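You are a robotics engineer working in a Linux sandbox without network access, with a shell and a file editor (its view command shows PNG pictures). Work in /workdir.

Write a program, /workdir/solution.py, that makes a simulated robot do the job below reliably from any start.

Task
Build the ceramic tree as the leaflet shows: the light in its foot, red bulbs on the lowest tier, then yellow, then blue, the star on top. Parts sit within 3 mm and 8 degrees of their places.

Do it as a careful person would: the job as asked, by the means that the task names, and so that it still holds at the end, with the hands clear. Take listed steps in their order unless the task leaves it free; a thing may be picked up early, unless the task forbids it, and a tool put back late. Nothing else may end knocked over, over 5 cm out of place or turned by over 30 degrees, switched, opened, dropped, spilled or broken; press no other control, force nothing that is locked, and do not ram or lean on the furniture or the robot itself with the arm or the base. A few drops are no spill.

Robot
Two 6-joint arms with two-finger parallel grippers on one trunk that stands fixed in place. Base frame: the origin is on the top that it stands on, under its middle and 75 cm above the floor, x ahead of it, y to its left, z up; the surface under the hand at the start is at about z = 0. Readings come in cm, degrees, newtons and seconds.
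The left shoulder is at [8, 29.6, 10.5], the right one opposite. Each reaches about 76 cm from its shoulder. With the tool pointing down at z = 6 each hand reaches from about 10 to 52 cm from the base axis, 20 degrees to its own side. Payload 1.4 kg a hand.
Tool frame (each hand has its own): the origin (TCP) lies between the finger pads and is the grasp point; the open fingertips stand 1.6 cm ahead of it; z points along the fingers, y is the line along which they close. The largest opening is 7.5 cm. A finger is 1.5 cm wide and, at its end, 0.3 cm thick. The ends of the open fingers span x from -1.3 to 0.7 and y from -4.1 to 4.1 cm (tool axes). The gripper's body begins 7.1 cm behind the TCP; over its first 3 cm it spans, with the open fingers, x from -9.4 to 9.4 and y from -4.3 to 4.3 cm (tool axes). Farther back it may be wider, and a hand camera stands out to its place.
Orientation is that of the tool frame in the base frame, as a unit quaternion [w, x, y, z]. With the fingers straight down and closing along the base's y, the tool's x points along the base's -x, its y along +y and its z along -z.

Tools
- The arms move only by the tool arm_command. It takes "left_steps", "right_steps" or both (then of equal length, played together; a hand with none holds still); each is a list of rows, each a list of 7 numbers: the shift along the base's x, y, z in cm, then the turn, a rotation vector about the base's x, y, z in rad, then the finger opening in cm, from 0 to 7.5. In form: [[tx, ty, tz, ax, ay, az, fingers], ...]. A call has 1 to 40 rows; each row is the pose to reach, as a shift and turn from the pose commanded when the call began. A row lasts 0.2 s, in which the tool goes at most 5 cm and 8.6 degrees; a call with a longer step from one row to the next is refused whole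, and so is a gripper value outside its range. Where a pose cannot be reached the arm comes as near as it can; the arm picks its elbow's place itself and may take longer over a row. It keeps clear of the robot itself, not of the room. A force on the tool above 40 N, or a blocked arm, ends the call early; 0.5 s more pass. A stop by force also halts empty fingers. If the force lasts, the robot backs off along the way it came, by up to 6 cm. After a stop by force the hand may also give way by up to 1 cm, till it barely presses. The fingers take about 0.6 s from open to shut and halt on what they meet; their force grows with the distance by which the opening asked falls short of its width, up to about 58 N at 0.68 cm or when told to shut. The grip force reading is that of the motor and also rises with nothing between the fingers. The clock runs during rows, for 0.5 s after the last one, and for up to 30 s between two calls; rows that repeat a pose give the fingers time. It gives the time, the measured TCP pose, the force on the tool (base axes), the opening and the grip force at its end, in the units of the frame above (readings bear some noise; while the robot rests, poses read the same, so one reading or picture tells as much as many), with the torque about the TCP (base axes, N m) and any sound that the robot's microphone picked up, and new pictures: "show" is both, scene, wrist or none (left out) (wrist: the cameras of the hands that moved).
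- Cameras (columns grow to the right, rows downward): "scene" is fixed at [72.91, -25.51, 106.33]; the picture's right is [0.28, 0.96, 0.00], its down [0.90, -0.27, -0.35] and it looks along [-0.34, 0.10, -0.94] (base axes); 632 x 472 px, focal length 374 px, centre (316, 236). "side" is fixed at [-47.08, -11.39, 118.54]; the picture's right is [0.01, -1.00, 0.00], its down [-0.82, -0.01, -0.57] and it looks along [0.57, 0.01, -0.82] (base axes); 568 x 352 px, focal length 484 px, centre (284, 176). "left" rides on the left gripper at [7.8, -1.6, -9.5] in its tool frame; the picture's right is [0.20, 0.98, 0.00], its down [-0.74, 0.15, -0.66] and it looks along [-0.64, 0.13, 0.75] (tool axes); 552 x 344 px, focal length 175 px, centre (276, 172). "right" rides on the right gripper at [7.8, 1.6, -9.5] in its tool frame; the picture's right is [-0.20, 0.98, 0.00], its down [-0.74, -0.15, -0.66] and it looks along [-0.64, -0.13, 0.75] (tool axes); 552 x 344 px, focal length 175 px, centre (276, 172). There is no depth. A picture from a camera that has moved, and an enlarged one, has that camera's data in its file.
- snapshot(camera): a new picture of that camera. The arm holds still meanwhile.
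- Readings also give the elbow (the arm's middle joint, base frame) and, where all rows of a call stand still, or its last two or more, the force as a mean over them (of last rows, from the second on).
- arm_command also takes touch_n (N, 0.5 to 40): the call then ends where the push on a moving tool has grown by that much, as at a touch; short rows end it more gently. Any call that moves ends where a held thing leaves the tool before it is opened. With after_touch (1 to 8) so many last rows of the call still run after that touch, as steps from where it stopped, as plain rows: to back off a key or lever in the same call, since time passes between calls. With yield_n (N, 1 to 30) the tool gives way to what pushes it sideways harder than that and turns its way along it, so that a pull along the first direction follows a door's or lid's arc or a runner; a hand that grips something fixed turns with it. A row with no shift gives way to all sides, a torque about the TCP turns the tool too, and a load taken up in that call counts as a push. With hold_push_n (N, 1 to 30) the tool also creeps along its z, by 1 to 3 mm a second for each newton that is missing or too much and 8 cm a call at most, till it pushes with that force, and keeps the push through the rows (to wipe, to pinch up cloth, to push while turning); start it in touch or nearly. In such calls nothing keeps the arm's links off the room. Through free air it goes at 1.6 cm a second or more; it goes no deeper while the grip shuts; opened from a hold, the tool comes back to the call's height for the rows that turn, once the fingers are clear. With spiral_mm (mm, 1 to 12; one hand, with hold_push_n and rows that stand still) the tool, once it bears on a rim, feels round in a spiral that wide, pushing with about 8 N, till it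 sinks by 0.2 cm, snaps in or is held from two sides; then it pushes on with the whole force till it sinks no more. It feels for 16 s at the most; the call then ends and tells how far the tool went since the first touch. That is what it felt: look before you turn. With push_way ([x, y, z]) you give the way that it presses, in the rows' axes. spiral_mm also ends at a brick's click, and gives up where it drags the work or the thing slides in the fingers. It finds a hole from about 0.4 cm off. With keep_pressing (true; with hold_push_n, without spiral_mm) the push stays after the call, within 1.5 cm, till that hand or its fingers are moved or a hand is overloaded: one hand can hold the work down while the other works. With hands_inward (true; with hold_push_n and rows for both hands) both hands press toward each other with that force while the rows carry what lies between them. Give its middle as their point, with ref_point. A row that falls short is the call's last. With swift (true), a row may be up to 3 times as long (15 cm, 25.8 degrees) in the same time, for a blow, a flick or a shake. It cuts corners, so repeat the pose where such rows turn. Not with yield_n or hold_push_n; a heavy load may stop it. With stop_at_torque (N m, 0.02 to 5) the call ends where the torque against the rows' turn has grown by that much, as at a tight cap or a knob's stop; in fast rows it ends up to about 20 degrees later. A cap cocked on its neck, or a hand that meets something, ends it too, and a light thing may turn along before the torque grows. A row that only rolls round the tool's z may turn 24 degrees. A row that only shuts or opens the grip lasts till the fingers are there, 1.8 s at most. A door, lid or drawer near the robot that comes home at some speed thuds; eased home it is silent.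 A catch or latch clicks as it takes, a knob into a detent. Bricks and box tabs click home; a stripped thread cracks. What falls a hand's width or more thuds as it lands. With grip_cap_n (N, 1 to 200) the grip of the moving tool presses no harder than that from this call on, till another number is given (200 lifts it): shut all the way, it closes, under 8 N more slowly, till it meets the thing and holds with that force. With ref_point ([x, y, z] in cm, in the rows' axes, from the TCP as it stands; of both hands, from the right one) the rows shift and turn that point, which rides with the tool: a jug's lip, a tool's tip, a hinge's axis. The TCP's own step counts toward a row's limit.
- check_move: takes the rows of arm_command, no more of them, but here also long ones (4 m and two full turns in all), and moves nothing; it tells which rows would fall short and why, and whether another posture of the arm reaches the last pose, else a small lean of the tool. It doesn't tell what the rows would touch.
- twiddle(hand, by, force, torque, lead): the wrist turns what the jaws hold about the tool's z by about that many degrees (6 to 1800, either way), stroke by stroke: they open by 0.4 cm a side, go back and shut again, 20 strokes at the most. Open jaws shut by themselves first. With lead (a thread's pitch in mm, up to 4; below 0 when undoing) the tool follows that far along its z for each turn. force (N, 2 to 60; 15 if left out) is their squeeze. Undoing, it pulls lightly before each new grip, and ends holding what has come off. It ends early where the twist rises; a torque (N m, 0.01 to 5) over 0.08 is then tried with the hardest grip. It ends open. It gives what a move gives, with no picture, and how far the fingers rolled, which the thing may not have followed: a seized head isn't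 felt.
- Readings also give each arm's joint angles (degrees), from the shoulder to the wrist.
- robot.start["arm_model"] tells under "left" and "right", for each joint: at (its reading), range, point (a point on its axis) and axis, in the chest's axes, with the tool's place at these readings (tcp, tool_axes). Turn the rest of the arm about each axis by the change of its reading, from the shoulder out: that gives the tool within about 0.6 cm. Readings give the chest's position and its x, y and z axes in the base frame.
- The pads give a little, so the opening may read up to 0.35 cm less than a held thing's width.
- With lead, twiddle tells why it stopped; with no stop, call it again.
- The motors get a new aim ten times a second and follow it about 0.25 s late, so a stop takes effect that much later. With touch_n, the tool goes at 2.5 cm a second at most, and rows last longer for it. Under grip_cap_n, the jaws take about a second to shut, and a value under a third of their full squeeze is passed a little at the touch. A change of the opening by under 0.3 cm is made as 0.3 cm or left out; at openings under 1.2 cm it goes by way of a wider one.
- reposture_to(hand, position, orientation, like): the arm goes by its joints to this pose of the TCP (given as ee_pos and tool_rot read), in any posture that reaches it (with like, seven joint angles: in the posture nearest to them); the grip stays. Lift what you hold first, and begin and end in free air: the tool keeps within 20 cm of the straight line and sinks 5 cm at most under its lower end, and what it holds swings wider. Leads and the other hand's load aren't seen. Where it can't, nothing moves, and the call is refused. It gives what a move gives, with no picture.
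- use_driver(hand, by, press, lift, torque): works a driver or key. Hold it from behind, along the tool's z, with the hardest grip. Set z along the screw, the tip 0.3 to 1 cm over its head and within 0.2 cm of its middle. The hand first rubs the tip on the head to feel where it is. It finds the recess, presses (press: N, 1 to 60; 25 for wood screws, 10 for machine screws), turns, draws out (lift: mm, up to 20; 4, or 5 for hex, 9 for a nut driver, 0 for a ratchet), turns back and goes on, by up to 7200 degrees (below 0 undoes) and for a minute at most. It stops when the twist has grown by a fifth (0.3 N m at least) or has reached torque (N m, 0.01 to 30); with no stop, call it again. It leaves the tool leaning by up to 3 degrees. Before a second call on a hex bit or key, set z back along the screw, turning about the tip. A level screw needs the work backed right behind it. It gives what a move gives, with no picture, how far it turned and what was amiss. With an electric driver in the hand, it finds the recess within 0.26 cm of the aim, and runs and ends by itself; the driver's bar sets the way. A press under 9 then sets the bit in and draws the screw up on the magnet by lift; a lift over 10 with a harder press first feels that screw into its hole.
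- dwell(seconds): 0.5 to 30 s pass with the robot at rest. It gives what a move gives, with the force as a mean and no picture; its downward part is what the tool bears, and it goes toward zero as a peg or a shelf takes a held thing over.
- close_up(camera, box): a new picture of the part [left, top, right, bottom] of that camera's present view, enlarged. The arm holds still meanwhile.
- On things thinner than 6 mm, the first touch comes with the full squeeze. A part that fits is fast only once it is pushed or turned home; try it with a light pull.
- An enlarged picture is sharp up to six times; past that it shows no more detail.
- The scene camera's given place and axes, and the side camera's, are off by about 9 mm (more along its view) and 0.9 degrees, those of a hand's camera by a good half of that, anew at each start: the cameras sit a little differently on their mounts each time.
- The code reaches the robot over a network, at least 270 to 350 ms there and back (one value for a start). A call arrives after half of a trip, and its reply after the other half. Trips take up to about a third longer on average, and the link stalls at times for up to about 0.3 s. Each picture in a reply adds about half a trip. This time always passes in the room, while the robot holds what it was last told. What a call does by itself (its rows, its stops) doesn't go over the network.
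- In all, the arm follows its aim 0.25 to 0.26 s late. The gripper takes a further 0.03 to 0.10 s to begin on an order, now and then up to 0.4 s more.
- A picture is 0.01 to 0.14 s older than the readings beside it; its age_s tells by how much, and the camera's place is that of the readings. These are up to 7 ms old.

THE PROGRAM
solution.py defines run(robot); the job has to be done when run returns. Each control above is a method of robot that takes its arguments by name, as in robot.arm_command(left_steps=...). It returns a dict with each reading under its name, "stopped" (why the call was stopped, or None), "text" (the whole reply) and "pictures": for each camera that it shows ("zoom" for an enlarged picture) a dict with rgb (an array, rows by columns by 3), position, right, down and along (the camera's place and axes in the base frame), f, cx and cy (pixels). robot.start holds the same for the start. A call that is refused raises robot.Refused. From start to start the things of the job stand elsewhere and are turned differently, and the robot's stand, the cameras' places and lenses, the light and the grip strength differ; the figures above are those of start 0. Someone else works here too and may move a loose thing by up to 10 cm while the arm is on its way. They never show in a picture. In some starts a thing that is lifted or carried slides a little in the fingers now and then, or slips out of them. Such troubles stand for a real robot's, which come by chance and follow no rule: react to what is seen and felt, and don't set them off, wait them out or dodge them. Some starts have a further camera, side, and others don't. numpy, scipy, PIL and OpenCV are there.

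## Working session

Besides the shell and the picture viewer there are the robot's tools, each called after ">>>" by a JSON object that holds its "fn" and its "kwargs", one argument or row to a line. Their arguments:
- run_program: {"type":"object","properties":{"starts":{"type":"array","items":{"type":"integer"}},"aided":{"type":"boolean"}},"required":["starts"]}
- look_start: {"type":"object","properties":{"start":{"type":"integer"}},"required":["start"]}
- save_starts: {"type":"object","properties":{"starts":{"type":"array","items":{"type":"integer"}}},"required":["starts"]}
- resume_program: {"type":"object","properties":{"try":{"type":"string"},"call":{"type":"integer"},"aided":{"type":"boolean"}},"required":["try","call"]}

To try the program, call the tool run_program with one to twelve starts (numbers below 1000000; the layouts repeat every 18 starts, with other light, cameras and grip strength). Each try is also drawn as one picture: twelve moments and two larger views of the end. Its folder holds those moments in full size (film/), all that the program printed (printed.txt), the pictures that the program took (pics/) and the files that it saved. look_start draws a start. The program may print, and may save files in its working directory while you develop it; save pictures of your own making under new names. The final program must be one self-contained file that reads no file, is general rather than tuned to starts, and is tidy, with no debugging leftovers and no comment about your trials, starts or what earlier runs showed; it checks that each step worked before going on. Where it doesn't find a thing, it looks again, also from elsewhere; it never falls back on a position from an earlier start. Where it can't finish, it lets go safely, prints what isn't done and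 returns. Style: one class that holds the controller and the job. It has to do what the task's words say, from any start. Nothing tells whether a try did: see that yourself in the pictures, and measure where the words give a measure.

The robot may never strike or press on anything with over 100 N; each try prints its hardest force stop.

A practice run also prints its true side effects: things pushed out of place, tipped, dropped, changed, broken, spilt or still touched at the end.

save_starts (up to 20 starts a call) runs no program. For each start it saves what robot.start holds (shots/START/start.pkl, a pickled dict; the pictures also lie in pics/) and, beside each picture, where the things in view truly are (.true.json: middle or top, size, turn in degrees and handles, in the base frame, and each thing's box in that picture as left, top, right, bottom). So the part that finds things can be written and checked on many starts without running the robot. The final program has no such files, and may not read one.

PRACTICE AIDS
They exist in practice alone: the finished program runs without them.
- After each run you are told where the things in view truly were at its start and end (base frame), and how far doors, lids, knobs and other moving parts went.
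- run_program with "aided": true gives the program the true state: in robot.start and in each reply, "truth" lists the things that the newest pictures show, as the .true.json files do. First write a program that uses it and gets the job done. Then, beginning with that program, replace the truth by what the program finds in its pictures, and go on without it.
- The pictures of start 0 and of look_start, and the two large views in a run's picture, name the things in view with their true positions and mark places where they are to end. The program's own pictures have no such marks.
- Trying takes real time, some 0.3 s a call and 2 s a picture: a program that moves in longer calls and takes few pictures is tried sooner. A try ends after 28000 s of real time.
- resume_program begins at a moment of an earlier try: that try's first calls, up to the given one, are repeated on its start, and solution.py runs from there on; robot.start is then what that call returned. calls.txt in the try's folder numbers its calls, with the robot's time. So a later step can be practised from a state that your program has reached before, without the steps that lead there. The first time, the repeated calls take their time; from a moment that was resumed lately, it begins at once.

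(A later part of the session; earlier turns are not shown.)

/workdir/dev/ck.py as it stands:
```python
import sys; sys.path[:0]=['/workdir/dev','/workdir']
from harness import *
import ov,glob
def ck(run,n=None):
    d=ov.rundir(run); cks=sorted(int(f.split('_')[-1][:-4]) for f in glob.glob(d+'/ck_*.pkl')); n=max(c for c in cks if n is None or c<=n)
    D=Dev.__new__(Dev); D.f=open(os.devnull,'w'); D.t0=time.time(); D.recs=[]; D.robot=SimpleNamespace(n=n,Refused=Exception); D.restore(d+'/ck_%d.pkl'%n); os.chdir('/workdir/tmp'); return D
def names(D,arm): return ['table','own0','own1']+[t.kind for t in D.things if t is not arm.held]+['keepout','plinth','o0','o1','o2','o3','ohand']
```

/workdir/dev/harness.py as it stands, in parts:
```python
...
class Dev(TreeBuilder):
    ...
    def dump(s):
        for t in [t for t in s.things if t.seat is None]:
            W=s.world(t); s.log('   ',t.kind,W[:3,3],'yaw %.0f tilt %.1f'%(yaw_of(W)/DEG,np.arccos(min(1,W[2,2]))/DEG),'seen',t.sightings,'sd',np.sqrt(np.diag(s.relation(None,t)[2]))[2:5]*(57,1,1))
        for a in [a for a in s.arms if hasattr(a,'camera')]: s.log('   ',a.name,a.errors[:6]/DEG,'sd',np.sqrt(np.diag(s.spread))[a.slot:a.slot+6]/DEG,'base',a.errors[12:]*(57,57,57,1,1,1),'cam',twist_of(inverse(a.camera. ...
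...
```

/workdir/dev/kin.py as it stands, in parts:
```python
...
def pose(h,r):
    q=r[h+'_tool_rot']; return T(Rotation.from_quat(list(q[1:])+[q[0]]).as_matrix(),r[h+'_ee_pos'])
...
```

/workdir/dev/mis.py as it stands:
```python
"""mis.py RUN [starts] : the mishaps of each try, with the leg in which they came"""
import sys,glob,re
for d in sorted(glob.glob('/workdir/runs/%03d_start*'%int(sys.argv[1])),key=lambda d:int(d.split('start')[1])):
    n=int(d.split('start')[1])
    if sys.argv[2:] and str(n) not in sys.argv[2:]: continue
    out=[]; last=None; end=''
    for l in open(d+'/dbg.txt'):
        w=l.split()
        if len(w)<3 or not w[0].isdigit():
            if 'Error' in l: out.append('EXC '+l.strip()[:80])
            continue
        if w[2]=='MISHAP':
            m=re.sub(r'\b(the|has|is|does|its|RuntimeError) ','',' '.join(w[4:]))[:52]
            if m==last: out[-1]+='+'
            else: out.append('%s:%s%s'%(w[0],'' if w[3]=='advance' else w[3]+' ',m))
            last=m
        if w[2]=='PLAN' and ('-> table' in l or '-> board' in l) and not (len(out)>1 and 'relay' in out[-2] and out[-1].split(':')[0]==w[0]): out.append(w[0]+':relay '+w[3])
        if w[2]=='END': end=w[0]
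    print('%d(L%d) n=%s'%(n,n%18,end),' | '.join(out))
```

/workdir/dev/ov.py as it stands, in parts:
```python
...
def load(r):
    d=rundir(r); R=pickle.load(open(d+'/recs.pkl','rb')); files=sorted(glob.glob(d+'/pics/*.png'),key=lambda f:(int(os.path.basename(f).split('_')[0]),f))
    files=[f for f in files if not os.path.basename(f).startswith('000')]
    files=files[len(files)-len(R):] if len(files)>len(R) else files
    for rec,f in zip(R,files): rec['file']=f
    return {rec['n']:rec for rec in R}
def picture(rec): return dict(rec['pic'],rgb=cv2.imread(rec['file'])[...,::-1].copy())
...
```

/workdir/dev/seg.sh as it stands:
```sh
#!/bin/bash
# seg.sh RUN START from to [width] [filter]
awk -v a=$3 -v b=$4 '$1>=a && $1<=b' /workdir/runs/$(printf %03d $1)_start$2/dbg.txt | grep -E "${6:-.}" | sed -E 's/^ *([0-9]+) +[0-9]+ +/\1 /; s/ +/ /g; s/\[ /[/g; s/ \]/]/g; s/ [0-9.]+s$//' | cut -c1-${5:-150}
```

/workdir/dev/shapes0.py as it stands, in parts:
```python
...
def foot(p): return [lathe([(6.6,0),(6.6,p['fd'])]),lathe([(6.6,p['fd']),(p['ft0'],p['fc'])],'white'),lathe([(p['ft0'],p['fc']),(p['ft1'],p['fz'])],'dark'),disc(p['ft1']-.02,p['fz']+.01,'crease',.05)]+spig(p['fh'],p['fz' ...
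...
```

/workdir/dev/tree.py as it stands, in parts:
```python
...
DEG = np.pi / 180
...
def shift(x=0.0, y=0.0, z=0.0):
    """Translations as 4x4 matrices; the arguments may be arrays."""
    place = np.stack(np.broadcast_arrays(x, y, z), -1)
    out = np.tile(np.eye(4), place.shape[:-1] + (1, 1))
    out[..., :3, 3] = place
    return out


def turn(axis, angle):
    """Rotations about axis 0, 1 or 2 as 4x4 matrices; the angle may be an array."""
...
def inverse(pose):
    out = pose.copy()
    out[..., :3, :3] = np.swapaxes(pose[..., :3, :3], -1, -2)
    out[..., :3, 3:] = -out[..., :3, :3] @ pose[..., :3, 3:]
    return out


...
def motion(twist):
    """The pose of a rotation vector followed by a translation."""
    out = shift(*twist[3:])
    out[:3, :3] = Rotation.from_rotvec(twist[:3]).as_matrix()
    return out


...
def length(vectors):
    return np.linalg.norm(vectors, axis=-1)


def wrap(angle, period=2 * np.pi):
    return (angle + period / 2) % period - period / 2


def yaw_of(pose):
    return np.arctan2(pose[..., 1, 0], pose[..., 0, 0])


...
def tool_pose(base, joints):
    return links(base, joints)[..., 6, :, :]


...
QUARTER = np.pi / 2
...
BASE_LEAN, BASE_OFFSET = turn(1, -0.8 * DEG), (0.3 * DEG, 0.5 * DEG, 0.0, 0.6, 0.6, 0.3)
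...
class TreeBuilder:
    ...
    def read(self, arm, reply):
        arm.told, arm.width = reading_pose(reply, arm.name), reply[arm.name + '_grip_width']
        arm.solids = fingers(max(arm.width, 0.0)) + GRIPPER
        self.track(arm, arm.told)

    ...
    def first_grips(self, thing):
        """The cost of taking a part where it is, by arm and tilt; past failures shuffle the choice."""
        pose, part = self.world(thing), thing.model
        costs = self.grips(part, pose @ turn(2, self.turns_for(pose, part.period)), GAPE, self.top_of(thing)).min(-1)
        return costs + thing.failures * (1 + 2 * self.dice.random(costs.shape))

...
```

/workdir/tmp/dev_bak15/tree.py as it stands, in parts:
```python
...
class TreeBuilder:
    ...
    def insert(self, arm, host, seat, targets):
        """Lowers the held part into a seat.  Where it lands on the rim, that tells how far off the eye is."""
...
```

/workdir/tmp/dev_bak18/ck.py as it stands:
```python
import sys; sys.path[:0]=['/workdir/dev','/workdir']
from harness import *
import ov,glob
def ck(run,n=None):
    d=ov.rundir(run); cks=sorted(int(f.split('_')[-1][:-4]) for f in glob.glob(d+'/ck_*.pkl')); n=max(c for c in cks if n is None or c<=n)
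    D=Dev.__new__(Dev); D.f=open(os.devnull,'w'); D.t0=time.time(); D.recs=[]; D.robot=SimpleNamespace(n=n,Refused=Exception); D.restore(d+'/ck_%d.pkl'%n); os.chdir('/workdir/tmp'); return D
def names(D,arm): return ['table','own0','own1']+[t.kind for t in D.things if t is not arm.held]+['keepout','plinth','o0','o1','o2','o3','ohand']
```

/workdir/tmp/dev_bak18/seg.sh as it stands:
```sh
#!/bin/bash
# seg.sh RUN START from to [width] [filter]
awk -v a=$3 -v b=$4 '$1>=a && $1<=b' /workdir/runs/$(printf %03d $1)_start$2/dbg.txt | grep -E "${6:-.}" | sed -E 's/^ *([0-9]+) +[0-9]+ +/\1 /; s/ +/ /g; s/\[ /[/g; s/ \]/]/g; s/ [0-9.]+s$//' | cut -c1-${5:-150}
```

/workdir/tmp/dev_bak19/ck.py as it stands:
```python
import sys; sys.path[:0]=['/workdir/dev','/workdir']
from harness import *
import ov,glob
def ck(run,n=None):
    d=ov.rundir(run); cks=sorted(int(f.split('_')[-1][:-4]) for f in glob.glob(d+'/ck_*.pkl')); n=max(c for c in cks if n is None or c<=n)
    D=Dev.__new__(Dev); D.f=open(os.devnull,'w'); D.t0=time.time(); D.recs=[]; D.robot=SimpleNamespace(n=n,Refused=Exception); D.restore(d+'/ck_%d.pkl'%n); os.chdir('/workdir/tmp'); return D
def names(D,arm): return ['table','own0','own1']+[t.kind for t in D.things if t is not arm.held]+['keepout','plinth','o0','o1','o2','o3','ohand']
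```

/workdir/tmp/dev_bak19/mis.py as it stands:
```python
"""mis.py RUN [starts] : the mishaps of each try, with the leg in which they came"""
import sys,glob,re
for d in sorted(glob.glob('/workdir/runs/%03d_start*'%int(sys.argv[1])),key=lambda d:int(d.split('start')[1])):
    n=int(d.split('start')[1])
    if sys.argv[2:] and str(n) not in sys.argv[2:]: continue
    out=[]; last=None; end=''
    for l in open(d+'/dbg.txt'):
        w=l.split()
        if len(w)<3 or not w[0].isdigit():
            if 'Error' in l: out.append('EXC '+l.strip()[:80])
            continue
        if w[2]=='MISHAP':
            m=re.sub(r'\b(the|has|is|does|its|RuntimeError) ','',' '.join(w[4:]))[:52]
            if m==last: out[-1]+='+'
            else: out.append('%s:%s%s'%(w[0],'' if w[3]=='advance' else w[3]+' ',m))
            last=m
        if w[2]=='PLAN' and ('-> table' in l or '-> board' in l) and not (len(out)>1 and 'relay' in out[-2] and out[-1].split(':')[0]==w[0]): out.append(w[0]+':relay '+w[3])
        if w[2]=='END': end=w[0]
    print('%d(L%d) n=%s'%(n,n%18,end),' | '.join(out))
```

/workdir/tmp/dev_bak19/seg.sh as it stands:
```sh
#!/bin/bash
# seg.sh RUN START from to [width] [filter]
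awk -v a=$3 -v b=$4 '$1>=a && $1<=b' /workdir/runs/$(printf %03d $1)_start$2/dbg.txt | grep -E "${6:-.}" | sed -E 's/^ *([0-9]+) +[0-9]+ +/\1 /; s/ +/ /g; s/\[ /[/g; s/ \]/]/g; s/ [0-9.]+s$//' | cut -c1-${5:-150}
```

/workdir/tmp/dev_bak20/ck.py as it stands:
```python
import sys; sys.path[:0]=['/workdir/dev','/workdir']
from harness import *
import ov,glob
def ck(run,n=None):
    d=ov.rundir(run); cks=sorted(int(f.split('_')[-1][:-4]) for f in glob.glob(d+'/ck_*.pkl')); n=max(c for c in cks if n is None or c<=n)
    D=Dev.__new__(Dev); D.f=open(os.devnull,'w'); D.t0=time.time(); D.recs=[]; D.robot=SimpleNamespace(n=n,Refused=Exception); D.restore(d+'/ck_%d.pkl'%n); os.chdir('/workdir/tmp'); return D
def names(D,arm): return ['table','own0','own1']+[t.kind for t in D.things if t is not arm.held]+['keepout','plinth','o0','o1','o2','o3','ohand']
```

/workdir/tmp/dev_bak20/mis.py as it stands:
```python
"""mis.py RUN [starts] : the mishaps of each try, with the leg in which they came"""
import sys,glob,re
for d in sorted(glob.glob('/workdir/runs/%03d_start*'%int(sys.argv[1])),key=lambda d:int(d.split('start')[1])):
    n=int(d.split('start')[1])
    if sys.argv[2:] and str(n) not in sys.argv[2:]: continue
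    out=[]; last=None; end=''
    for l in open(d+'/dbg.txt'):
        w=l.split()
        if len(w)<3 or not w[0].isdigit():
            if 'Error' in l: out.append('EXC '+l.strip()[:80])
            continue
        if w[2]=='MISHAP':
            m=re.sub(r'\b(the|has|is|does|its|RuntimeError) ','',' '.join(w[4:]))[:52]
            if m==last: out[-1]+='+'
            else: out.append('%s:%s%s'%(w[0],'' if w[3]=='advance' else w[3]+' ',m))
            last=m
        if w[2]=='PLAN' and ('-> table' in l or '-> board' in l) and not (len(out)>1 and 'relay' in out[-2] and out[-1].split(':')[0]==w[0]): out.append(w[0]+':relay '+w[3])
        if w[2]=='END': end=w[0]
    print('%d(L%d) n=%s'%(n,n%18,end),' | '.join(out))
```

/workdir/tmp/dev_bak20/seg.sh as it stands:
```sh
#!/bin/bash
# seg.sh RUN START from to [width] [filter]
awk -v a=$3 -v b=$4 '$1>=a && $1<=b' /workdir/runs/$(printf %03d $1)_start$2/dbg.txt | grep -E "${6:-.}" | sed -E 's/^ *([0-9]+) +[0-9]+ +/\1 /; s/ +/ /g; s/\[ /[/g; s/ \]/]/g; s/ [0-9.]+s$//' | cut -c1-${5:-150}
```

```bash
cd /workdir; python3 dev/mis.py 31 | cut -c1-1200; grep -c SWAY runs/031*/dbg.txt; bash dev/seg.sh 31 77 88 205 140 | grep -v "pic scene\|pic side" | head -90
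```

```text
77(L5) n=203 37:relay foot | 56:left arm was stopped: stopped in row 4 (left hand):  | 65:relay foot | 119:slide right arm was stopped: stopped in row 14 (right hand | 141:slide right arm was stopped: stopped in row 21 (right hand | 188:right arm was stopped: stopped in row 12 (right hand | 197:LookupError no large tier can be brought to place
78(L6) n=596 49:relay foot | 128:right hand lost sight of work | 150:right hand not see work | 150:relay large | 583:relay blue | 587:right arm falls short | 590:LookupError no blue bulb can be brought to place++
runs/031_start77/dbg.txt:4
runs/031_start78/dbg.txt:9
88 slide [-0.35 0.14 -4.95] miss [-0.05 0.05 0.09] F [0. 0. 2.] w 4.59
89 pic right f699 light:0.94/2
90 alight [-0.06 -0.03 -1.47] miss [-0.1 0.04 0.04] F [-0. -1. 1.] w 4.59
91 pic right f699 light:0.92/1
92 grip -> 2.89 21.7
93 slide [-0. 0. 6.] miss [-0.14 -0.17 -0.44] F [0. -0. 0.] w 2.89
94 pic right f699 light:0.99/0 yellow:0.96/1 yellow:1.00/0
95 route right [31.8 -24. 12.4] [9. -1. 104. 72. 4. 39.] miss [-0.14 0.02 0.16]
96 SWAY 0.26 deg 0.07 cm
96 pic right f345 foot:0.95/3 light:0.90/0
97 alight [0.16 0.2 -3.76] miss [0.11 -0.05 0.07] F [0. -0. 0.] w 2.89
98 pic right f518 foot:0.93/8 light:0.82/0
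99 alight [-0.15 0.19 -0.1] miss [0.09 0.1 -0.] F [1. 0. 0.] w 2.89
100 pic right f527 foot:0.91/1 light:0.84/0
101 alight [-0.11 -0.09 0.04] miss [0.04 0.03 -0.05] F [-0. -0. 1.] w 2.89
102 pic right f527 foot:0.94/3 light:0.89/0
103 alight [-0.06 -0.11 0.03] miss [-0.1 0.01 0.05] F [0. 1. 1.] w 2.89
104 pic right f532 foot:0.92/0 light:0.85/0
104 REL aligned [-0.07 0. 1.74] tilt [0.11 -0.11] yaw 0.1 sd [0.04 0.02 0.05] host [31.98 -24.03 -0.01] ht 0.2
105 slide [0. 0. -1.94] miss [-0.05 -0.02 0.29] F [-0. -1. 4.] w 2.89
105 REL down [-0.12 -0.02 0.09] tilt [0.01 -0.08] yaw 0.2 sd [0.08 0.07 0.08] host [31.98 -24.03 -0.01] ht 0.2
106 release -> 4.59 [-0.03 -0.02 -0.09]
107 slide [0. 0. 3.05] miss [-0.09 0.03 -0.08] F [-1. 0. -1.] w 4.59
108 pic right f676 light:0.97/1 foot:0.92/1
108 REL released [-0.09 -0.02 0.14] tilt [0.19 -0.05] yaw -0.0 sd [0.07 0.03 0.1] host [31.98 -24.03 -0.01] ht 0.2
108 MAKEWAY?
108 PLAN tug large tier [79.2 -15.06 0.]
109 route right [69.8 -12.2 6.1] [16. 53. 55. 19. 9. 30.] miss [0.16 0.06 0.64]
110 pic right f174 large:0.73/1 !medium:0.53/1
111 route right [69.4 -12.2 5.3] [16. 54. 56. 19. 9. 30.] miss [-0.17 0. -0.22]
112 pic right f174 large:0.74/1 !medium:0.59/1
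113 slide [1.62 0.3 -2.29] miss [0.16 -0.04 0.32] F [-4. -2. 0.] w 2.59
114 pic right f546 large:0.62/9
115 slide [-0.13 -0.29 -0.3] miss [0.06 -0.02 -0.08] F [-1. -1. -0.] w 2.59
116 pic right f558 large:0.62/1
117 tug [1.71 0.38 -2.2] miss [0.11 0.19 1.33] F [-4. -1. 0.] w 2.29
118 grip -> 1.7 16.9
119 TEXT stopped in row 14 (right hand): the held thing left the tool; the commanded pose is now the measured one
119 MISHAP slide RuntimeError the right arm was stopped: stopped in row 14 (right hand): the held thing left the tool; the commanded pose is
120 release -> 2.41 [0.17 0.62 0.43]
121 slide [-0. -0. 6.] miss [0.11 -0.31 -0.16] F [2. 1. -1.] w 2.41
122 pic right f174 !medium:0.48/1 !medium:0.19/6
122 SEARCH large tier
123 pic right f174 !medium:0.50/1 !medium:0.19/7
124 route right [26.4 -46. 40.6] [-41. -25. 74. 65. -1. -0.] miss [-0.07 -0.06 0.32]
128 MAKEWAY?
128 PLAN tug large tier [79.46 -14.92 -0.]
129 route right [69.6 -12.4 5.9] [17. 54. 53. 22. 17. 36.] miss [0.02 0.1 0.44]
130 pic right f174 large:0.63/0 !medium:0.58/0
131 route right [69.6 -12.6 5.3] [17. 55. 54. 22. 16. 36.] miss [0.02 -0.11 -0.18]
132 pic right f174 large:0.71/8 !medium:0.33/1
133 slide [1.48 0.24 -2.32] miss [0.26 0.2 0.21] F [-5. -1. 0.] w 2.41
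134 pic right f551 !large:0.58/4 !large:0.58/2 large:0.58/4
135 slide [-0.23 -0.35 -0.17] miss [-0.27 -0.04 -0.82] F [-1. -0. -0.] w 2.41
136 pic right f571 !large:0.56/3 !large:0.55/1 large:0.56/3
137 slide [0.26 0.04 0.83] miss [0.01 -0.05 -0.36] F [-2. -1. -1.] w 2.41
138 pic right f557 !large:0.57/2 !large:0.54/1 large:0.57/2
139 tug [1.76 0.42 -1.92] miss [-0.04 0.08 1.22] F [-4. -1. 0.] w 2.41
140 grip -> 1.89 15.8
141 TEXT stopped in row 21 (right hand): the held thing left the tool; the commanded pose is now the measured one
141 MISHAP slide RuntimeError the right arm was stopped: stopped in row 21 (right hand): the held thing left the tool; the commanded pose is
142 release -> 2.41 [-0.05 -0.11 -0.12]
143 slide [0. 0. 6.] miss [-0.08 0.04 -0.52] F [-2. -2. -1.] w 2.41
144 pic right f174 !medium:0.58/0 blue:1.00/1 !medium:0.17/8
144 SEARCH large tier
145 pic right f174 !medium:0.58/1 blue:1.00/0 !medium:0.14/8
146 route right [26.7 -45.6 40.6] [-39. -25. 74. 65. 1. 1.] miss [0.18 0.39 0.36]
150 MAKEWAY?
150 PLAN tug large tier [76.91 -13.41 -0.]
151 route right [66.4 -14.1 6.2] [18. 50. 56. 30. 19. 27.] miss [-0.02 -0.14 0.66]
152 pic right f174 large:0.78/1 medium:0.76/0 blue:1.00/1
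153 route right [66.5 -14.2 5.6] [18. 51. 55. 30. 20. 27.] miss [0.11 -0.21 0.07]
154 pic right f174 large:0.68/0 medium:0.64/0 blue:1.00/0
155 slide [1.32 0.55 -2.6] miss [-0.15 0.04 -0.24] F [-3. -0. 0.] w 2.41
156 pic right f589 !large:0.56/1 !large:0.56/1 large:0.56/1
157 tug [1.86 0.44 -2.08] miss [0.16 0.02 0.95] F [-6. -2. 2.] w 2.41
158 grip -> 1.63 16.5
159 slide [-5.84 -1.36 0.8] miss [0.4 -0.31 -0.45] F [4. 1. -2.] w 1.48
160 release -> 2.37 [-0.06 0.1 -0.17]
161 slide [0. 0. 6.] miss [-0.2 -0.23 -1.06] F [-0. 0. -1.] w 2.37
162 pic right f174 medium:0.69/2 blue:1.00/0 !medium:0.46/4
162 SEARCH large tier
163 pic right f174 medium:0.69/0 blue:1.00/0 !medium:0.44/4
164 route right [26.5 -46. 40.7] [-41. -24. 74. 65. -1. -0.] miss [-0.02 -0.06 0.46]
168 PLAN large tier [72.2 -14. -0.] right tilt 68 cost 18.6 -> foot 0 [32. -24. 4.]
169 route right [71.9 -14.6 12.4] [4. 62. 32. 27. -43. -23.] miss [0.17 -0.03 0.36]
170 SWAY 0.33 deg 0.24 cm
170 pic right f174 large:1.00/0 !medium:0.60/2
171 route right [71.9 -14.4 11.7] [9. 49. 59. 6. -19. -8.] miss [0.14 0.02 -0.34]
172 SWAY 0.32 deg 0.20 cm
```

```bash
cd /workdir; export OMP_NUM_THREADS=1 OPENBLAS_NUM_THREADS=1; bash dev/seg.sh 31 77 172 198 150 | grep -v "pic scene\|pic side" | head -50; bash dev/seg.sh 31 77 52 60 150; tail -1 runs/031_start7*/dbg.txt;  python3 dev/ov.py 31:77 3 552 116 138 156
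```

```text
172 SWAY 0.32 deg 0.20 cm
172 pic right f174 large:0.90/1 medium:0.63/0
173 route right [71.8 -14.4 12.5] [4. 61. 34. 26. -43. -22.] miss [-0.18 0.17 0.53]
174 pic right f174 large:1.00/0 !medium:0.59/2
175 slide [0.3 -0.25 -4.84] miss [-0.11 -0.16 -1.76] F [3. 0. 0.] w 5.18
176 pic right f246 !large:0.56/3 !large:0.56/1 large:0.56/3 medium:0.91/1
177 slide [0. -0.09 1.82] miss [0.07 0.02 0.26] F [-2. 0. -0.] w 5.18
178 pic right f174 large:0.77/1 !medium:0.54/1 blue:0.95/2
179 alight [-0.09 -0.04 -1.85] miss [-0.01 0.03 -0.28] F [4. 1. -0.] w 5.18
180 pic right f232 !large:0.45/3 !large:0.47/1 large:0.45/3
181 alight [-0.08 0.1 0.3] miss [0.02 -0.15 0.75] F [-2. -0. 0.] w 5.18
182 pic right f221 large:0.70/6
183 alight [-0.06 0.34 -0.8] miss [-0.06 -0.11 0.59] F [0. -1. 1.] w 5.18
184 pic right f226 large:0.64/1
185 alight [0.06 0.15 -0.61] miss [0.1 -0.04 0.23] F [1. -0. 0.] w 5.18
186 pic right f224 large:0.68/1
187 grip -> 3.55 32.6
188 TEXT stopped in row 12 (right hand): the held thing left the tool; the commanded pose is now the measured one
188 MISHAP advance RuntimeError the right arm was stopped: stopped in row 12 (right hand): the held thing left the tool; the commanded pose is now the
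189 release -> 3.0 [0.03 0.01 0.17]
189 SEARCH large tier
190 pic right f174 medium:0.65/3
191 route right [26.4 -45.8 40.3] [-40. -26. 76. 65. -0. -0.] miss [-0.08 0.16 0.09]
195 MAKEWAY?
196 route right [66.3 -15.9 14.1] [13. 44. 51. 35. -2. -1.] miss [0.12 -0.08 0.53]
197 pic right f174 medium:0.70/1
197 MISHAP advance LookupError no large tier can be brought to its place
197 SEARCH large tier
198 pic right f174 medium:0.67/0
52 pic left f313 foot:0.98/0 large:0.76/5 blue:1.00/0
53 route left [28.3 -23.2 9.9] [-64. 56. 33. 58. 16. 20.] miss [0.28 0.32 0.01]
54 slide [-0.28 -0.32 -3.56] miss [0.27 -0.21 0.03] F [2. -4. -8.] w 4.59
55 pic left f311 foot:0.93/0
55 REL aligned [0.27 -0.23 0.49] tilt [-0.38 -0.21] yaw -0.1 sd [0.41 0.46 0.3] host [0. 0. 0.] ht 0.0
56 TEXT stopped in row 4 (left hand): the arm was blocked; the commanded pose is now the measured one
56 MISHAP advance RuntimeError the left arm was stopped: stopped in row 4 (left hand): the arm was blocked; the commanded pose is now the measured one
57 slide [-0. 0. 4.] miss [0.07 0.06 0.22] F [-1. 1. -11.] w 4.59
59 route left [51.4 7.4 9.8] [-33. 46. 49. 67. -32. -57.] miss [-0.25 -0.33 -0.09]
60 slide [0.25 0.33 -3.46] miss [0.02 -0.12 -0.18] F [1. -2. -8.] w 4.59tail: option used in invalid context -- 1
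```

View /workdir/tmp/m.png

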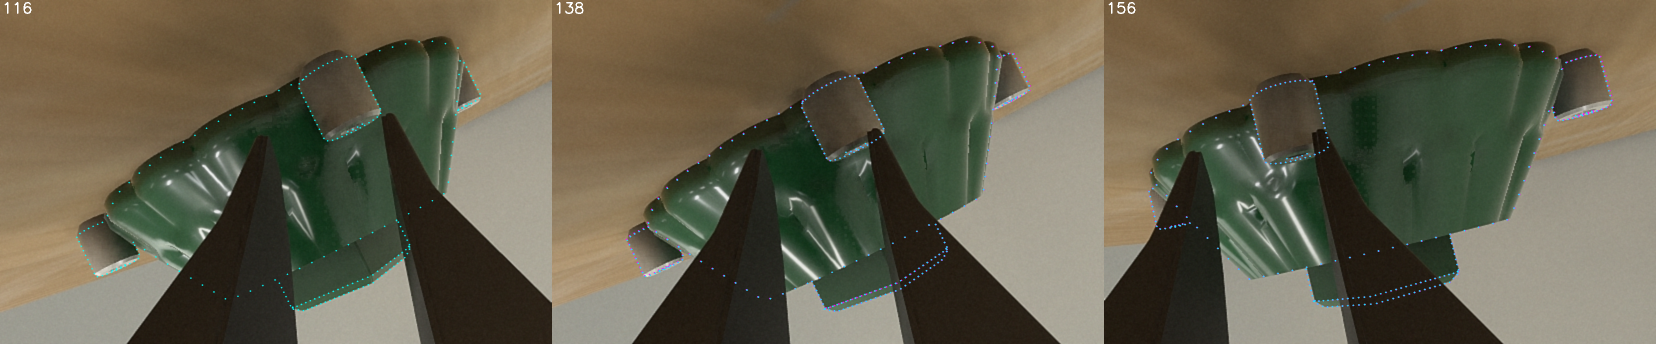

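```bash
cd /workdir; export OMP_NUM_THREADS=1 OPENBLAS_NUM_THREADS=1; bash dev/seg.sh 31 77 189 204 170 | grep -v "^203" | head -24; bash dev/seg.sh 31 78 560 596 150 "PLAN|MISHAP|MAKE|TEXT|route" | head -24; python3 dev/ov.py 31:77 3 552 190 197 198
```

```text
189 release -> 3.0 [0.03 0.01 0.17]
189 SEARCH large tier
190 pic right f174 medium:0.65/3
191 route right [26.4 -45.8 40.3] [-40. -26. 76. 65. -0. -0.] miss [-0.08 0.16 0.09]
192 pic scene f1036 foot:0.95/0 small:0.81/0 tip:0.93/0 star:0.81/0 light:0.73/1 yellow:1.00/0 yellow:1.00/0 yellow:1.00/0 blue:1.00/0 red:1.00/0 blue:1.00/0 blue:1.00/0 
193 pic scene f1036 medium:0.92/0 small:0.83/0 tip:0.93/0 yellow:1.00/0 yellow:0.90/0 yellow:1.00/0 red:1.00/0 blue:1.00/0 board:1.00/0
194 pic scene f1036 foot:0.95/0 small:0.81/0 tip:0.89/0 star:0.81/0 light:0.69/0 yellow:1.00/0 yellow:1.00/0 yellow:1.00/0 blue:1.00/0 red:1.00/0 blue:1.00/0 red:1.00/0 r
195 pic scene f1036 foot:1.00/0 medium:0.88/0 yellow:1.00/0 yellow:1.00/0 blue:0.87/0 yellow:1.00/0 large:0.87/0 0.2s +large[72.3 -14. -0.]
195 MAKEWAY?
196 route right [66.3 -15.9 14.1] [13. 44. 51. 35. -2. -1.] miss [0.12 -0.08 0.53]
197 pic right f174 medium:0.70/1
197 MISHAP advance LookupError no large tier can be brought to its place
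197 SEARCH large tier
198 pic right f174 medium:0.67/0
199 route right [26.5 -45.9 39.7] [-39. -25. 76. 65. 1. 0.] miss [0.05 0.13 -0.49]
200 pic scene f1036 foot:0.95/0 small:0.81/0 tip:0.93/0 star:0.81/0 light:0.85/0 yellow:1.00/0 yellow:1.00/0 yellow:1.00/0 blue:1.00/0 red:1.00/0 blue:1.00/0 blue:1.00/0 
201 pic scene f1036 medium:0.95/0 small:0.83/0 tip:0.86/0 yellow:1.00/0 yellow:1.00/0 yellow:1.00/0 red:1.00/0 blue:1.00/0 board:1.00/0
202 pic scene f1036 foot:0.95/0 small:0.82/0 tip:0.89/0 star:0.81/0 light:0.77/0 yellow:1.00/0 yellow:1.00/0 yellow:1.00/0 blue:1.00/0 red:1.00/0 blue:1.00/0 red:1.00/0 b
560 PLAN blue bulb [33.6 9.8 0.6] left tilt 75 cost 9.9 -> small tier 0 [43.1 -16.9 13.1]
562 route left [33.5 12.6 7.1] [-17. 5. 116. 55. 16. -108.] miss [-0.09 0.16 -0.36]
572 route left [42.9 -15.9 21.] [-40. 32. 73. 7. 47. 16.] miss [-0.17 -0.02 0.05]
583 PLAN blue bulb [48.7 -15.5 -0.] right tilt 0 cost 22.9 -> board None [32.4 -0.6 0.7]
584 route left [31.6 30.1 41.8] [1. -25. 73. 65. 1. 1.] miss [-0.21 0.12 1.02]
585 route right [51.2 -14.9 6.7] [17. 56. 35. 84. 1. 32.] miss [2.34 0.61 -0.17]
587 TEXT right hand out of reach, approached as far as the arm can: row 4 (row 4: joint 4 at its end (1 is at the shoulder); short by 1.1 cm and 1.0 d
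587 MISHAP advance RuntimeError the right arm falls short
587 MAKEWAY?
588 route right [21.8 -47.8 40.4] [-52. -19. 60. 82. -7. -5.] miss [-4.42 -0.83 0.33]
589 route left [47.6 -9.8 11.5] [-38. 40. 63. 34. 26. 25.] miss [0.03 0.01 -0.2]
590 MISHAP advance LookupError no blue bulb can be brought to its place
590 MAKEWAY?
591 route right [25.8 -47.1 40.2] [-41. -24. 74. 67. 0. -0.] miss [-0.41 -0.1 0.09]
592 route left [47.6 -9.9 11.7] [-38. 40. 63. 34. 28. 26.] miss [0.1 -0.05 -0.03]
593 MISHAP advance LookupError no blue bulb can be brought to its place
593 MAKEWAY?
594 route left [47.7 -9.8 11.3] [-38. 40. 63. 33. 28. 25.] miss [0.1 -0.02 -0.41]
595 MISHAP advance LookupError no blue bulb can be brought to its place
596 route left [31.7 30.1 41.] [0. -25. 75. 65. 0. 0.] miss [-0.09 0.13 0.25]
```

View /workdir/tmp/m.png

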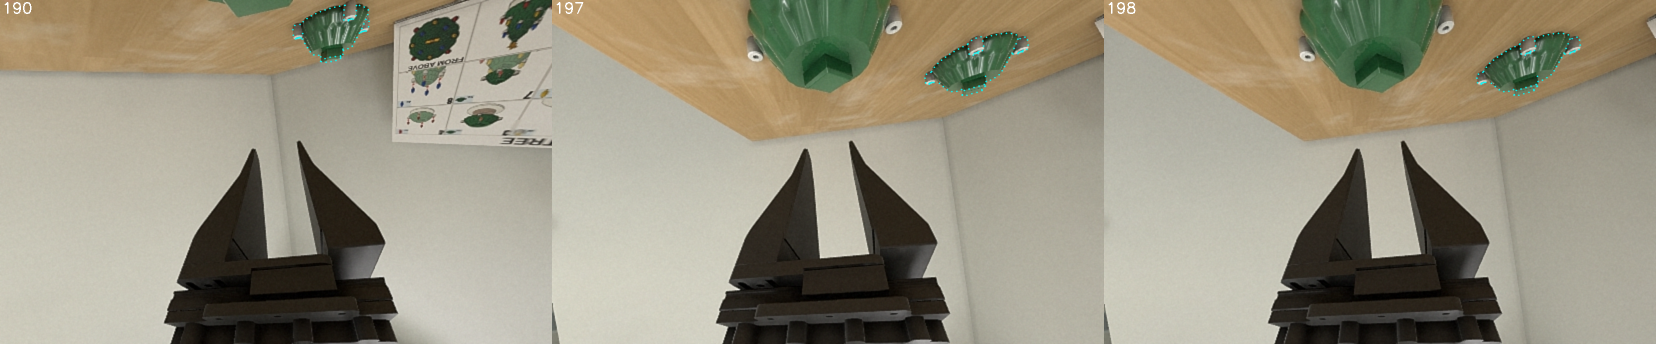

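```bash
cd /workdir; export OMP_NUM_THREADS=1 OPENBLAS_NUM_THREADS=1; cat > tmp/k4.py <<'E'
import sys; sys.path.insert(0,'/workdir/dev')
from ck import *
D=ck('31:77',108); arm=D.arms[1]
for kind in ('large tier','medium tier'):
  t=D.one(kind); D.things=[x for x in D.things if x is t]+[x for x in D.things if x.kind.endswith('tier') and x is not t]
  for o in D.things: o.pose=shift(-90,0)
  for yaw in (0,22,45):
    s=''
    for d in range(56,77,2):
        t.pose=arm.base*0+shift(6+d,-30)@turn(2,yaw*DEG); c=D.first_grips(t)[1]; k=c.argmin()
        s+=' %d:%s'%(d,'%.1f@%.0f'%(c[k],TILTS[k]/DEG) if np.isfinite(c[k]) else '-')
    print(kind[:5],yaw,s)
D=ck('31:78',583)
for x in D.things:
    if x.seat is None and x.kind in KIT: print(x.kind,x.pose[:3,3],D.first_grips(x).min(1))
E
python3 tmp/k4.py
```

```text
large 0  56:2.5@38 58:2.6@38 60:2.9@45 62:3.0@45 64:3.3@52 66:3.6@52 68:6.9@60 70:7.5@60 72:15.6@68 74:- 76:-
large 22  56:2.5@38 58:2.8@38 60:2.9@45 62:3.2@52 64:3.4@52 66:6.4@52 68:10.1@60 70:15.4@68 72:- 74:- 76:-
large 45  56:2.7@45 58:3.0@52 60:3.2@52 62:9.5@60 64:10.2@60 66:15.2@68 68:- 70:- 72:- 74:- 76:-
mediu 0  56:2.2@38 58:2.3@38 60:2.5@45 62:2.6@45 64:2.8@52 66:3.0@52 68:6.3@60 70:6.7@60 72:- 74:- 76:-
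mediu 22  56:2.3@38 58:2.4@45 60:2.5@45 62:2.7@52 64:2.9@52 66:4.2@52 68:6.5@60 70:- 72:- 74:- 76:-
mediu 45  56:2.5@45 58:2.7@52 60:2.9@52 62:6.2@60 64:6.8@60 66:- 68:- 70:- 72:- 74:- 76:-
tip [43.98 14.53  0.01] [1.29 1.94]
foot [ 39.92 -20.09  -0.01] [inf inf]
star [24.09  3.    0.71] [1.52 1.53]
blue bulb [ 48.73 -15.49  -0.  ] [ inf 10.3]
```

```bash
cd /workdir; export OMP_NUM_THREADS=1 OPENBLAS_NUM_THREADS=1; bash dev/seg.sh 31 78 96 168 135 | grep -v "pic scene\|pic side\|SWAY" | head -82
```

```text
96 route right [39.5 -20. 12.] [20. -1. 107. 46. 9. 17.] miss [-0.19 0.03 -0.37]
97 pic right f311 foot:0.93/3 light:1.00/0 large:0.70/1 yellow:0.88/0 blue:1.00/0
98 alight [0.13 0.14 -3.26] miss [-0.01 0. 0.05] F [0. 0. 1.] w 2.85
99 pic right f546 foot:0.90/1 light:0.89/0 large:0.96/1 blue:1.00/0
100 alight [0.03 -0.08 -0.11] miss [0.01 0.07 -0.09] F [0. 0. 1.] w 2.85
101 pic right f554 foot:0.92/0 light:0.87/0 large:1.00/0 blue:1.00/0
101 REL aligned [0.01 0.04 1.53] tilt [-0.05 -0.22] yaw 0.0 sd [0.06 0.03 0.04] host [39.95 -20.02 -0.01] ht 0.1
102 slide [-0. -0. -1.73] miss [0.08 0.01 0.25] F [-2. -0. 6.] w 2.85
102 REL down [0.09 0.05 0.05] tilt [-0.16 -0.26] yaw 0.0 sd [0.1 0.06 0.09] host [39.95 -20.02 -0.01] ht 0.1
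103 release -> 4.56 [-0.01 0.07 -0.06]
104 slide [-0. 0. 3.05] miss [-0.07 0.01 -0.28] F [-0. -0. -1.] w 4.56
105 pic right f626 light:0.96/1 foot:0.91/2 blue:1.00/0
105 REL released [0.03 0.06 0.16] tilt [0.21 0.1] yaw -0.0 sd [0.09 0.03 0.07] host [39.95 -20.02 -0.01] ht 0.2
105 MAKEWAY?
105 PLAN tug large tier [79.19 -9.3 -0.01]
106 route right [71.9 -16.7 6.1] [9. 54. 56. 12. -6. 26.] miss [-0.1 0.17 0.66]
107 pic right f174 large:0.73/1
108 route right [72.2 -16.8 5.4] [8. 56. 55. 12. -6. 26.] miss [0.13 0.03 -0.01]
109 pic right f174 large:0.78/1
110 slide [1.32 0.35 -2.46] miss [-0.02 0.09 0.02] F [-5. -0. 0.] w 2.57
111 pic right f328 !large:0.61/5 !large:0.60/1 large:0.61/5
112 tug [1.7 0.61 -2.34] miss [0.46 0.11 1.51] F [-4. -2. 1.] w 2.57
113 grip -> 1.8 16.0
114 slide [-5.76 -1.67 0.8] miss [0.31 0.06 -0.58] F [3. 1. -0.] w 1.74
115 release -> 2.45 [-0.06 0.03 -0.18]
116 slide [0. 0. 6.] miss [-0.06 0.03 -1.2] F [1. -0. -1.] w 2.45
117 pic right f174
117 SEARCH large tier
118 pic right f174
119 route right [26.6 -46.8 40.6] [-40. -24. 73. 66. -0. -0.] miss [0.13 0.09 0.74]
120 PLAN large tier [74.3 -10. -0.] right tilt 68 cost 19.6 -> foot 0 [40. -20. 4.]
121 route right [73.4 -10.2 12.3] [16. 56. 46. 11. -2. -1.] miss [-0.24 0.07 0.28]
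122 pic right f174 large:1.00/0
123 slide [0.2 0.08 -4.65] miss [0.07 -0.2 0.27] F [2. 1. 0.] w 5.15
124 pic right f198 large:0.75/2
125 alight [0.04 -0.01 -1.91] miss [0.12 -0.07 -0.33] F [0. 0. 0.] w 5.15
126 pic right f248 !large:0.48/2 !large:0.47/0 large:0.48/2
127 alight [-0.09 -0.04 0.35] miss [0.1 0.1 -0.33] F [3. 0. 0.] w 5.15
128 pic right f247 !large:0.40/0 !large:0.44/0 !large:0.40/0
128 MISHAP advance RuntimeError the right hand has lost sight of its work
129 slide [-0. 0. 4.] miss [0.04 -0.08 -0.5] F [-0. 1. -0.] w 5.15
129 PLAN large tier [74.3 -10. -0.] right tilt 68 cost 22.4 -> foot 0 [40. -20. 4.]
130 route right [73.7 -10.4 12.7] [16. 57. 43. 12. -3. -1.] miss [0.05 -0.13 0.66]
131 pic right f174 large:1.00/1
132 slide [-0.02 0.06 -4.98] miss [-0.1 -0.19 -0.97] F [2. 0. 0.] w 5.15
133 pic right f242 large:0.71/0
134 slide [0.13 0.13 0.95] miss [0.12 -0.09 0.18] F [1. 1. 0.] w 5.15
135 pic right f198 large:0.73/1
136 alight [-0.12 0.09 -1.71] miss [-0.11 -0.12 0.06] F [1. 1. 1.] w 5.15
137 pic right f252 !large:0.51/0 !large:0.51/0 large:0.51/0
138 grip -> 3.56 34.8
139 slide [0. -0. 6.] miss [0.4 0.11 1.72] F [-3. -0. -4.] w 3.56
140 pic right f250 large:0.63/1
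142 route right [29.8 -20.7 14.7] [-9. -5. 116. 84. -64. -106.] miss [-0.15 0.08 -0.99]
143 pic right f174 large:0.78/1 light:0.69/2
144 pic right f174 large:0.76/0 !light:0.60/0
145 pic right f174 large:0.78/0 !light:0.60/0
146 route right [26.5 -47. 40.] [-40. -25. 75. 64. -0. 0.] miss [0.07 -0.07 0.18]
148 square 88.5 -> 88.5 sd 30.0
149 route left [37.4 -14.9 13.6] [-54. 27. 81. 23. 5. 3.] miss [-0.07 0.08 -0.]
150 square 88.2 -> 88.2 sd 29.6
150 pic left f289 foot:0.94/1 light:0.73/1 blue:1.00/0
150 MISHAP advance RuntimeError the right hand does not see its work
150 PLAN large tier [26.9 -47.3 33.9] right tilt 99 cost 12.7 -> table None [56. -8. 0.]
151 route left [31.7 29.9 41.1] [-0. -25. 75. 65. -0. -0.] miss [-0.18 0.06 0.31]
153 route right [55.8 -8.8 10.4] [11. 33. 85. 16. -56. -40.] miss [0.07 -0.08 0.31]
154 slide [-0.07 0.08 -3.86] miss [0.01 0.14 -0.15] F [2. -0. -2.] w 3.56
155 pic right f250 !large:0.55/1 !large:0.54/0 !large:0.54/0 large:0.55/1 tip:0.90/2
155 REL aligned [0.12 0.01 0.31] tilt [0.69 0.32] yaw 0.0 sd [0.23 0.18 0.1] host [0. 0. 0.] ht 0.0
156 slide [0. 0. -0.51] miss [0.03 0.01 0.28] F [0. 0. -2.] w 3.56
156 REL down [0.17 0.02 0.09] tilt [0.64 0.48] yaw -0.0 sd [0.23 0.18 0.11] host [0. 0. 0.] ht 0.0
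157 release -> 5.18 [-0.08 -0.09 -0.03]
158 slide [0. 0. 3.15] miss [0.04 0.09 0.16] F [-0. -1. -1.] w 5.18
159 pic right f174 large:0.92/0 tip:0.89/0 yellow:1.00/0 board:0.75/0
159 REL released [0.03 -0.01 0.03] tilt [-0.68 0.72] yaw 0.4 sd [0.13 0.12 0.12] host [0. 0. 0.] ht 0.0
160 route right [37.4 -25.4 13.5] [-8. -9. 116. 50. -46. -59.] miss [-0.05 0.21 0.32]
161 square 77.9 -> 77.9 sd 26.9
161 pic right f174 foot:0.97/2 !large:0.51/0 !medium:0.42/0 small:0.78/0 tip:0.82/1 star:0.79/0 light:0.84/1 board:0.88/1
162 square 79.3 -> 79.3 sd 23.7
162 pic right f412 foot:0.87/0 large:0.83/1 !medium:0.51/0 small:0.80/0 tip:0.75/0 light:0.95/2 blue:0.87/0 blue:0.90/0 board:0.96/1
163 route right [26.3 -46.7 40.3] [-39. -25. 74. 65. 1. 0.] miss [-0.16 0.13 0.54]
164 route left [40.5 -14.5 13.6] [-45. 39. 59. 42. 33. 33.] miss [0.23 -0.07 -0.05]
```

```bash
cd /workdir; export OMP_NUM_THREADS=1 OPENBLAS_NUM_THREADS=1; grep -h square runs/031*/dbg.txt | awk '{printf "%s:%s>%s/%s ", $1,$4,$6,$8}'; echo; python3 dev/ov.py 31:78 3 552 143 -150 -162 -166 -33 -42 2>&1 | tail -1; grep -E "^ +(3[0-9]|4[0-9]|16[4-9]) " runs/031_start78/dbg.txt | grep pic | cut -c1-60
```

```text
4:0.0>0.0/32.3 6:0.0>0.0/32.3 7:-0.0>-0.0/32.3 8:0.0>0.0/32.3 9:-0.0>-0.0/32.3 12:-0.0>-0.0/32.3 13:-0.0>-0.0/32.3 16:-0.0>-0.0/32.3 19:0.0>0.0/32.3 22:-0.0>-0.0/32.3 26:0.0>0.0/32.3 36:0.0>0.0/32.3 37:0.0>-8.0/1.1 4:0.0>0.0/32.3 5:0.0>0.0/32.3 6:0.0>0.0/32.3 7:0.0>0.0/32.3 9:0.0>0.0/32.3 10:0.0>0.0/32.3 11:0.0>0.0/32.3 14:0.0>0.0/32.3 17:-0.0>-0.0/32.3 20:0.0>0.0/32.3 28:0.0>0.0/32.3 31:0.0>0.0/32.3 34:0.1>0.1/32.3 36:0.1>0.1/32.3 37:0.1>0.1/32.3 40:0.1>0.1/32.3 41:0.4>0.4/32.2 44:1.1>1.1/32.2 45:0.8>0.8/32.2 48:0.6>0.6/32.2 49:0.8>0.8/32.2 52:1.0>1.0/32.2 54:0.8>0.8/32.2 56:0.9>0.9/32.1 58:1.0>1.0/32.1 61:0.9>0.9/32.2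 64:91.2>91.2/31.8 148:88.5>88.5/30.0 150:88.2>88.2/29.6 161:77.9>77.9/26.9 162:79.3>79.3/23.7 165:83.5>83.5/18.7 166:82.7>82.7/18.5 169:79.4>79.4/17.8 170:79.4>88.4/1.0 
KeyError: 42
  31    71   pic right f174 !large:0.59/2 foot:1.00/4 medium
  34    78   pic right f174 foot:0.98/2 !medium:0.62/0 small
  36    84   pic right f174 foot:0.95/2 !large:0.54/1 medium
  37    85   pic right f412 foot:0.87/1 large:0.88/0 medium:
  40    96   pic left f174 foot:0.94/1 !large:0.60/1 medium:
  41    98   pic left f423 foot:0.86/1 large:0.86/1 light:0.
  44   109   pic right f174 foot:0.97/2 large:0.91/1 !medium
  45   110   pic right f434 foot:0.93/1 medium:0.84/1 tip:0.
  48   122   pic left f174 foot:0.92/1 !large:0.60/0 medium:
  49   123   pic left f414 foot:0.88/1 large:0.75/0 light:0.
 165   414   pic left f174 foot:1.00/0 large:1.00/0 light:0.
 166   415   pic left f423 foot:0.92/0 light:0.93/1 blue:1.0
 169   427   pic right f174 foot:0.96/0 large:0.65/0 !medium
```

```bash
cd /workdir; export OMP_NUM_THREADS=1 OPENBLAS_NUM_THREADS=1; python3 dev/ov.py 31:78 3 552 143 -37 -41 -45 -162 -170 2>&1 | tail -1
```

```text
(no output)
```

View /workdir/tmp/m.png

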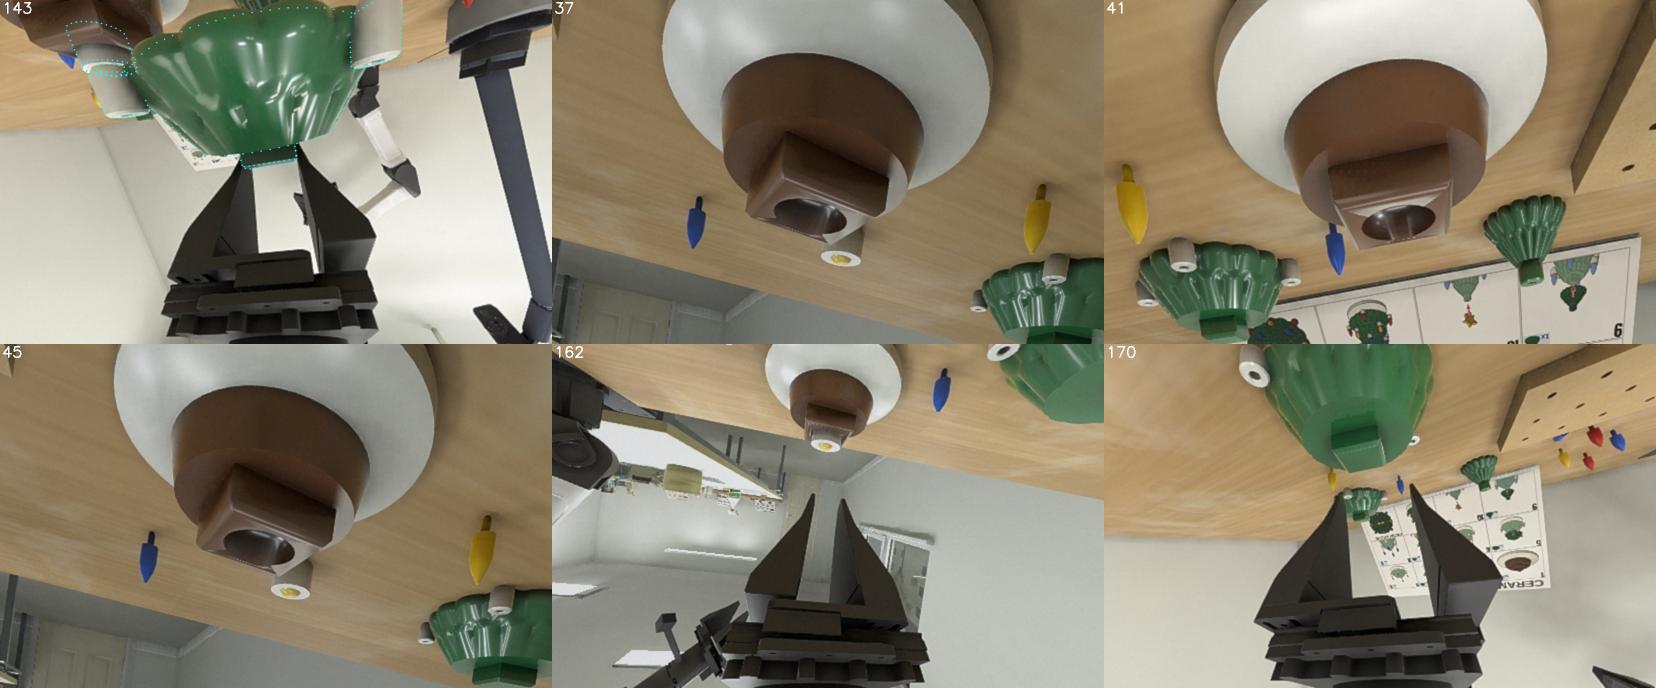

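```bash
cd /workdir; export OMP_NUM_THREADS=1 OPENBLAS_NUM_THREADS=1; python3 - <<'E'
s=open('dev/ov.py').read()
s=s.replace("""    files=files[len(files)-len(R):] if len(files)>len(R) else files
    for rec,f in zip(R,files): rec['file']=f
""","""    k=len(files)-1
    for rec in R[::-1]:
        j=k
        while j>=0:
            m=json.load(open(files[j][:-3]+'json')) if os.path.exists(files[j][:-3]+'json') else None
            if m is None or (abs(m['f']-rec['pic']['f'])<0.6 and abs(m['cx']-rec['pic']['cx'])<0.6 and np.allclose(m['position'],rec['pic']['position'],atol=0.011)): break
            j-=1
        if j>=0: rec['file']=files[j]; k=j-1
""")
open('dev/ov.py','w').write(s)
E
cat > tmp/k5.py <<'E'
import sys; sys.path[:0]=['/workdir/dev','/workdir']
from tree import *
import ov,glob,pickle,os
out=[]
for d in sorted(glob.glob('/workdir/runs/0*_start*')):
    r,s=os.path.basename(d).split('_start')
    if int(r) not in (17,18,19,27,31) or not os.path.exists(d+'/recs.pkl'): continue
    R=ov.load('%s:%s'%(r,s)); last=R[max(R)]['state']; foot=[w for k,w in last if k=='foot']; lt=[w for k,w in last if k=='large tier' and w[2,3]>3 and w[2,3]<5]
    if not foot: continue
    c=0
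    for n,rec in R.items():
        for f in rec['fits']:
            if f[0]!='foot' or not f[3] or 'file' not in rec: continue
            W=rec['eye']@f[2]; st=rec['state']
            if any(k=='large tier' and length(w[:2,3]-W[:2,3])<9 for k,w in st): continue
            scale=rec['pic']['f']/length(f[2][:3,3])
            if scale<7: continue
            if lt and length(W[:3,3]-foot[0][:3,3])<1.0: yaw=yaw_of(lt[0])
            elif int(s)%18==6 and length(W[:2,3]-(52.3,-1))<2 and W[2,3]<0.5 and (n<45 or s=='78'): yaw=-3*DEG
            elif int(s)%18==5 and length(W[:2,3]-(58,7.3))<2 and W[2,3]<0.5: yaw=82*DEG
            elif int(s)%18==10 and length(W[:2,3]-(15.2,-10.2))<2 and W[2,3]<0.5: yaw=23*DEG
            else: continue
            back=inverse(rec['eye']); scene=[(k,back@w) for k,w in st if k!='foot' and length(w[:2,3]-W[:2,3])<6]
            hands=[]
            for (rd,err,width),y in zip(rec['arms'],(30,-30)):
                base=shift(6,y)@BASE_LEAN@motion(err[12:]); hands.append((back@tool_pose(base,rd+err[:6]+err[6:12]),width))
            out.append(dict(id='%s:%s:%d'%(r,s,n),cam=rec['cam'],pic=ov.picture(rec),pose=f[2]@turn(2,wrap(yaw-yaw_of(W),QUARTER)),scene=scene,hands=hands,scale=scale)); c+=1
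    print(r,s,c,end=' | ')
pickle.dump(out,open('/workdir/tmp/feet.pkl','wb')); print(len(out))
E
python3 tmp/k5.py
```

```text
017 0 0 | 017 1 0 | Traceback (most recent call last):
  File "/workdir/tmp/k5.py", line 8, in <module>
    R=ov.load('%s:%s'%(r,s)); last=R[max(R)]['state']; foot=[w for k,w in last if k=='foot']; lt=[w for k,w in last if k=='large tier' and w[2,3]>3 and w[2,3]<5]
                                     ~~~^^^
ValueError: max() iterable argument is empty
```

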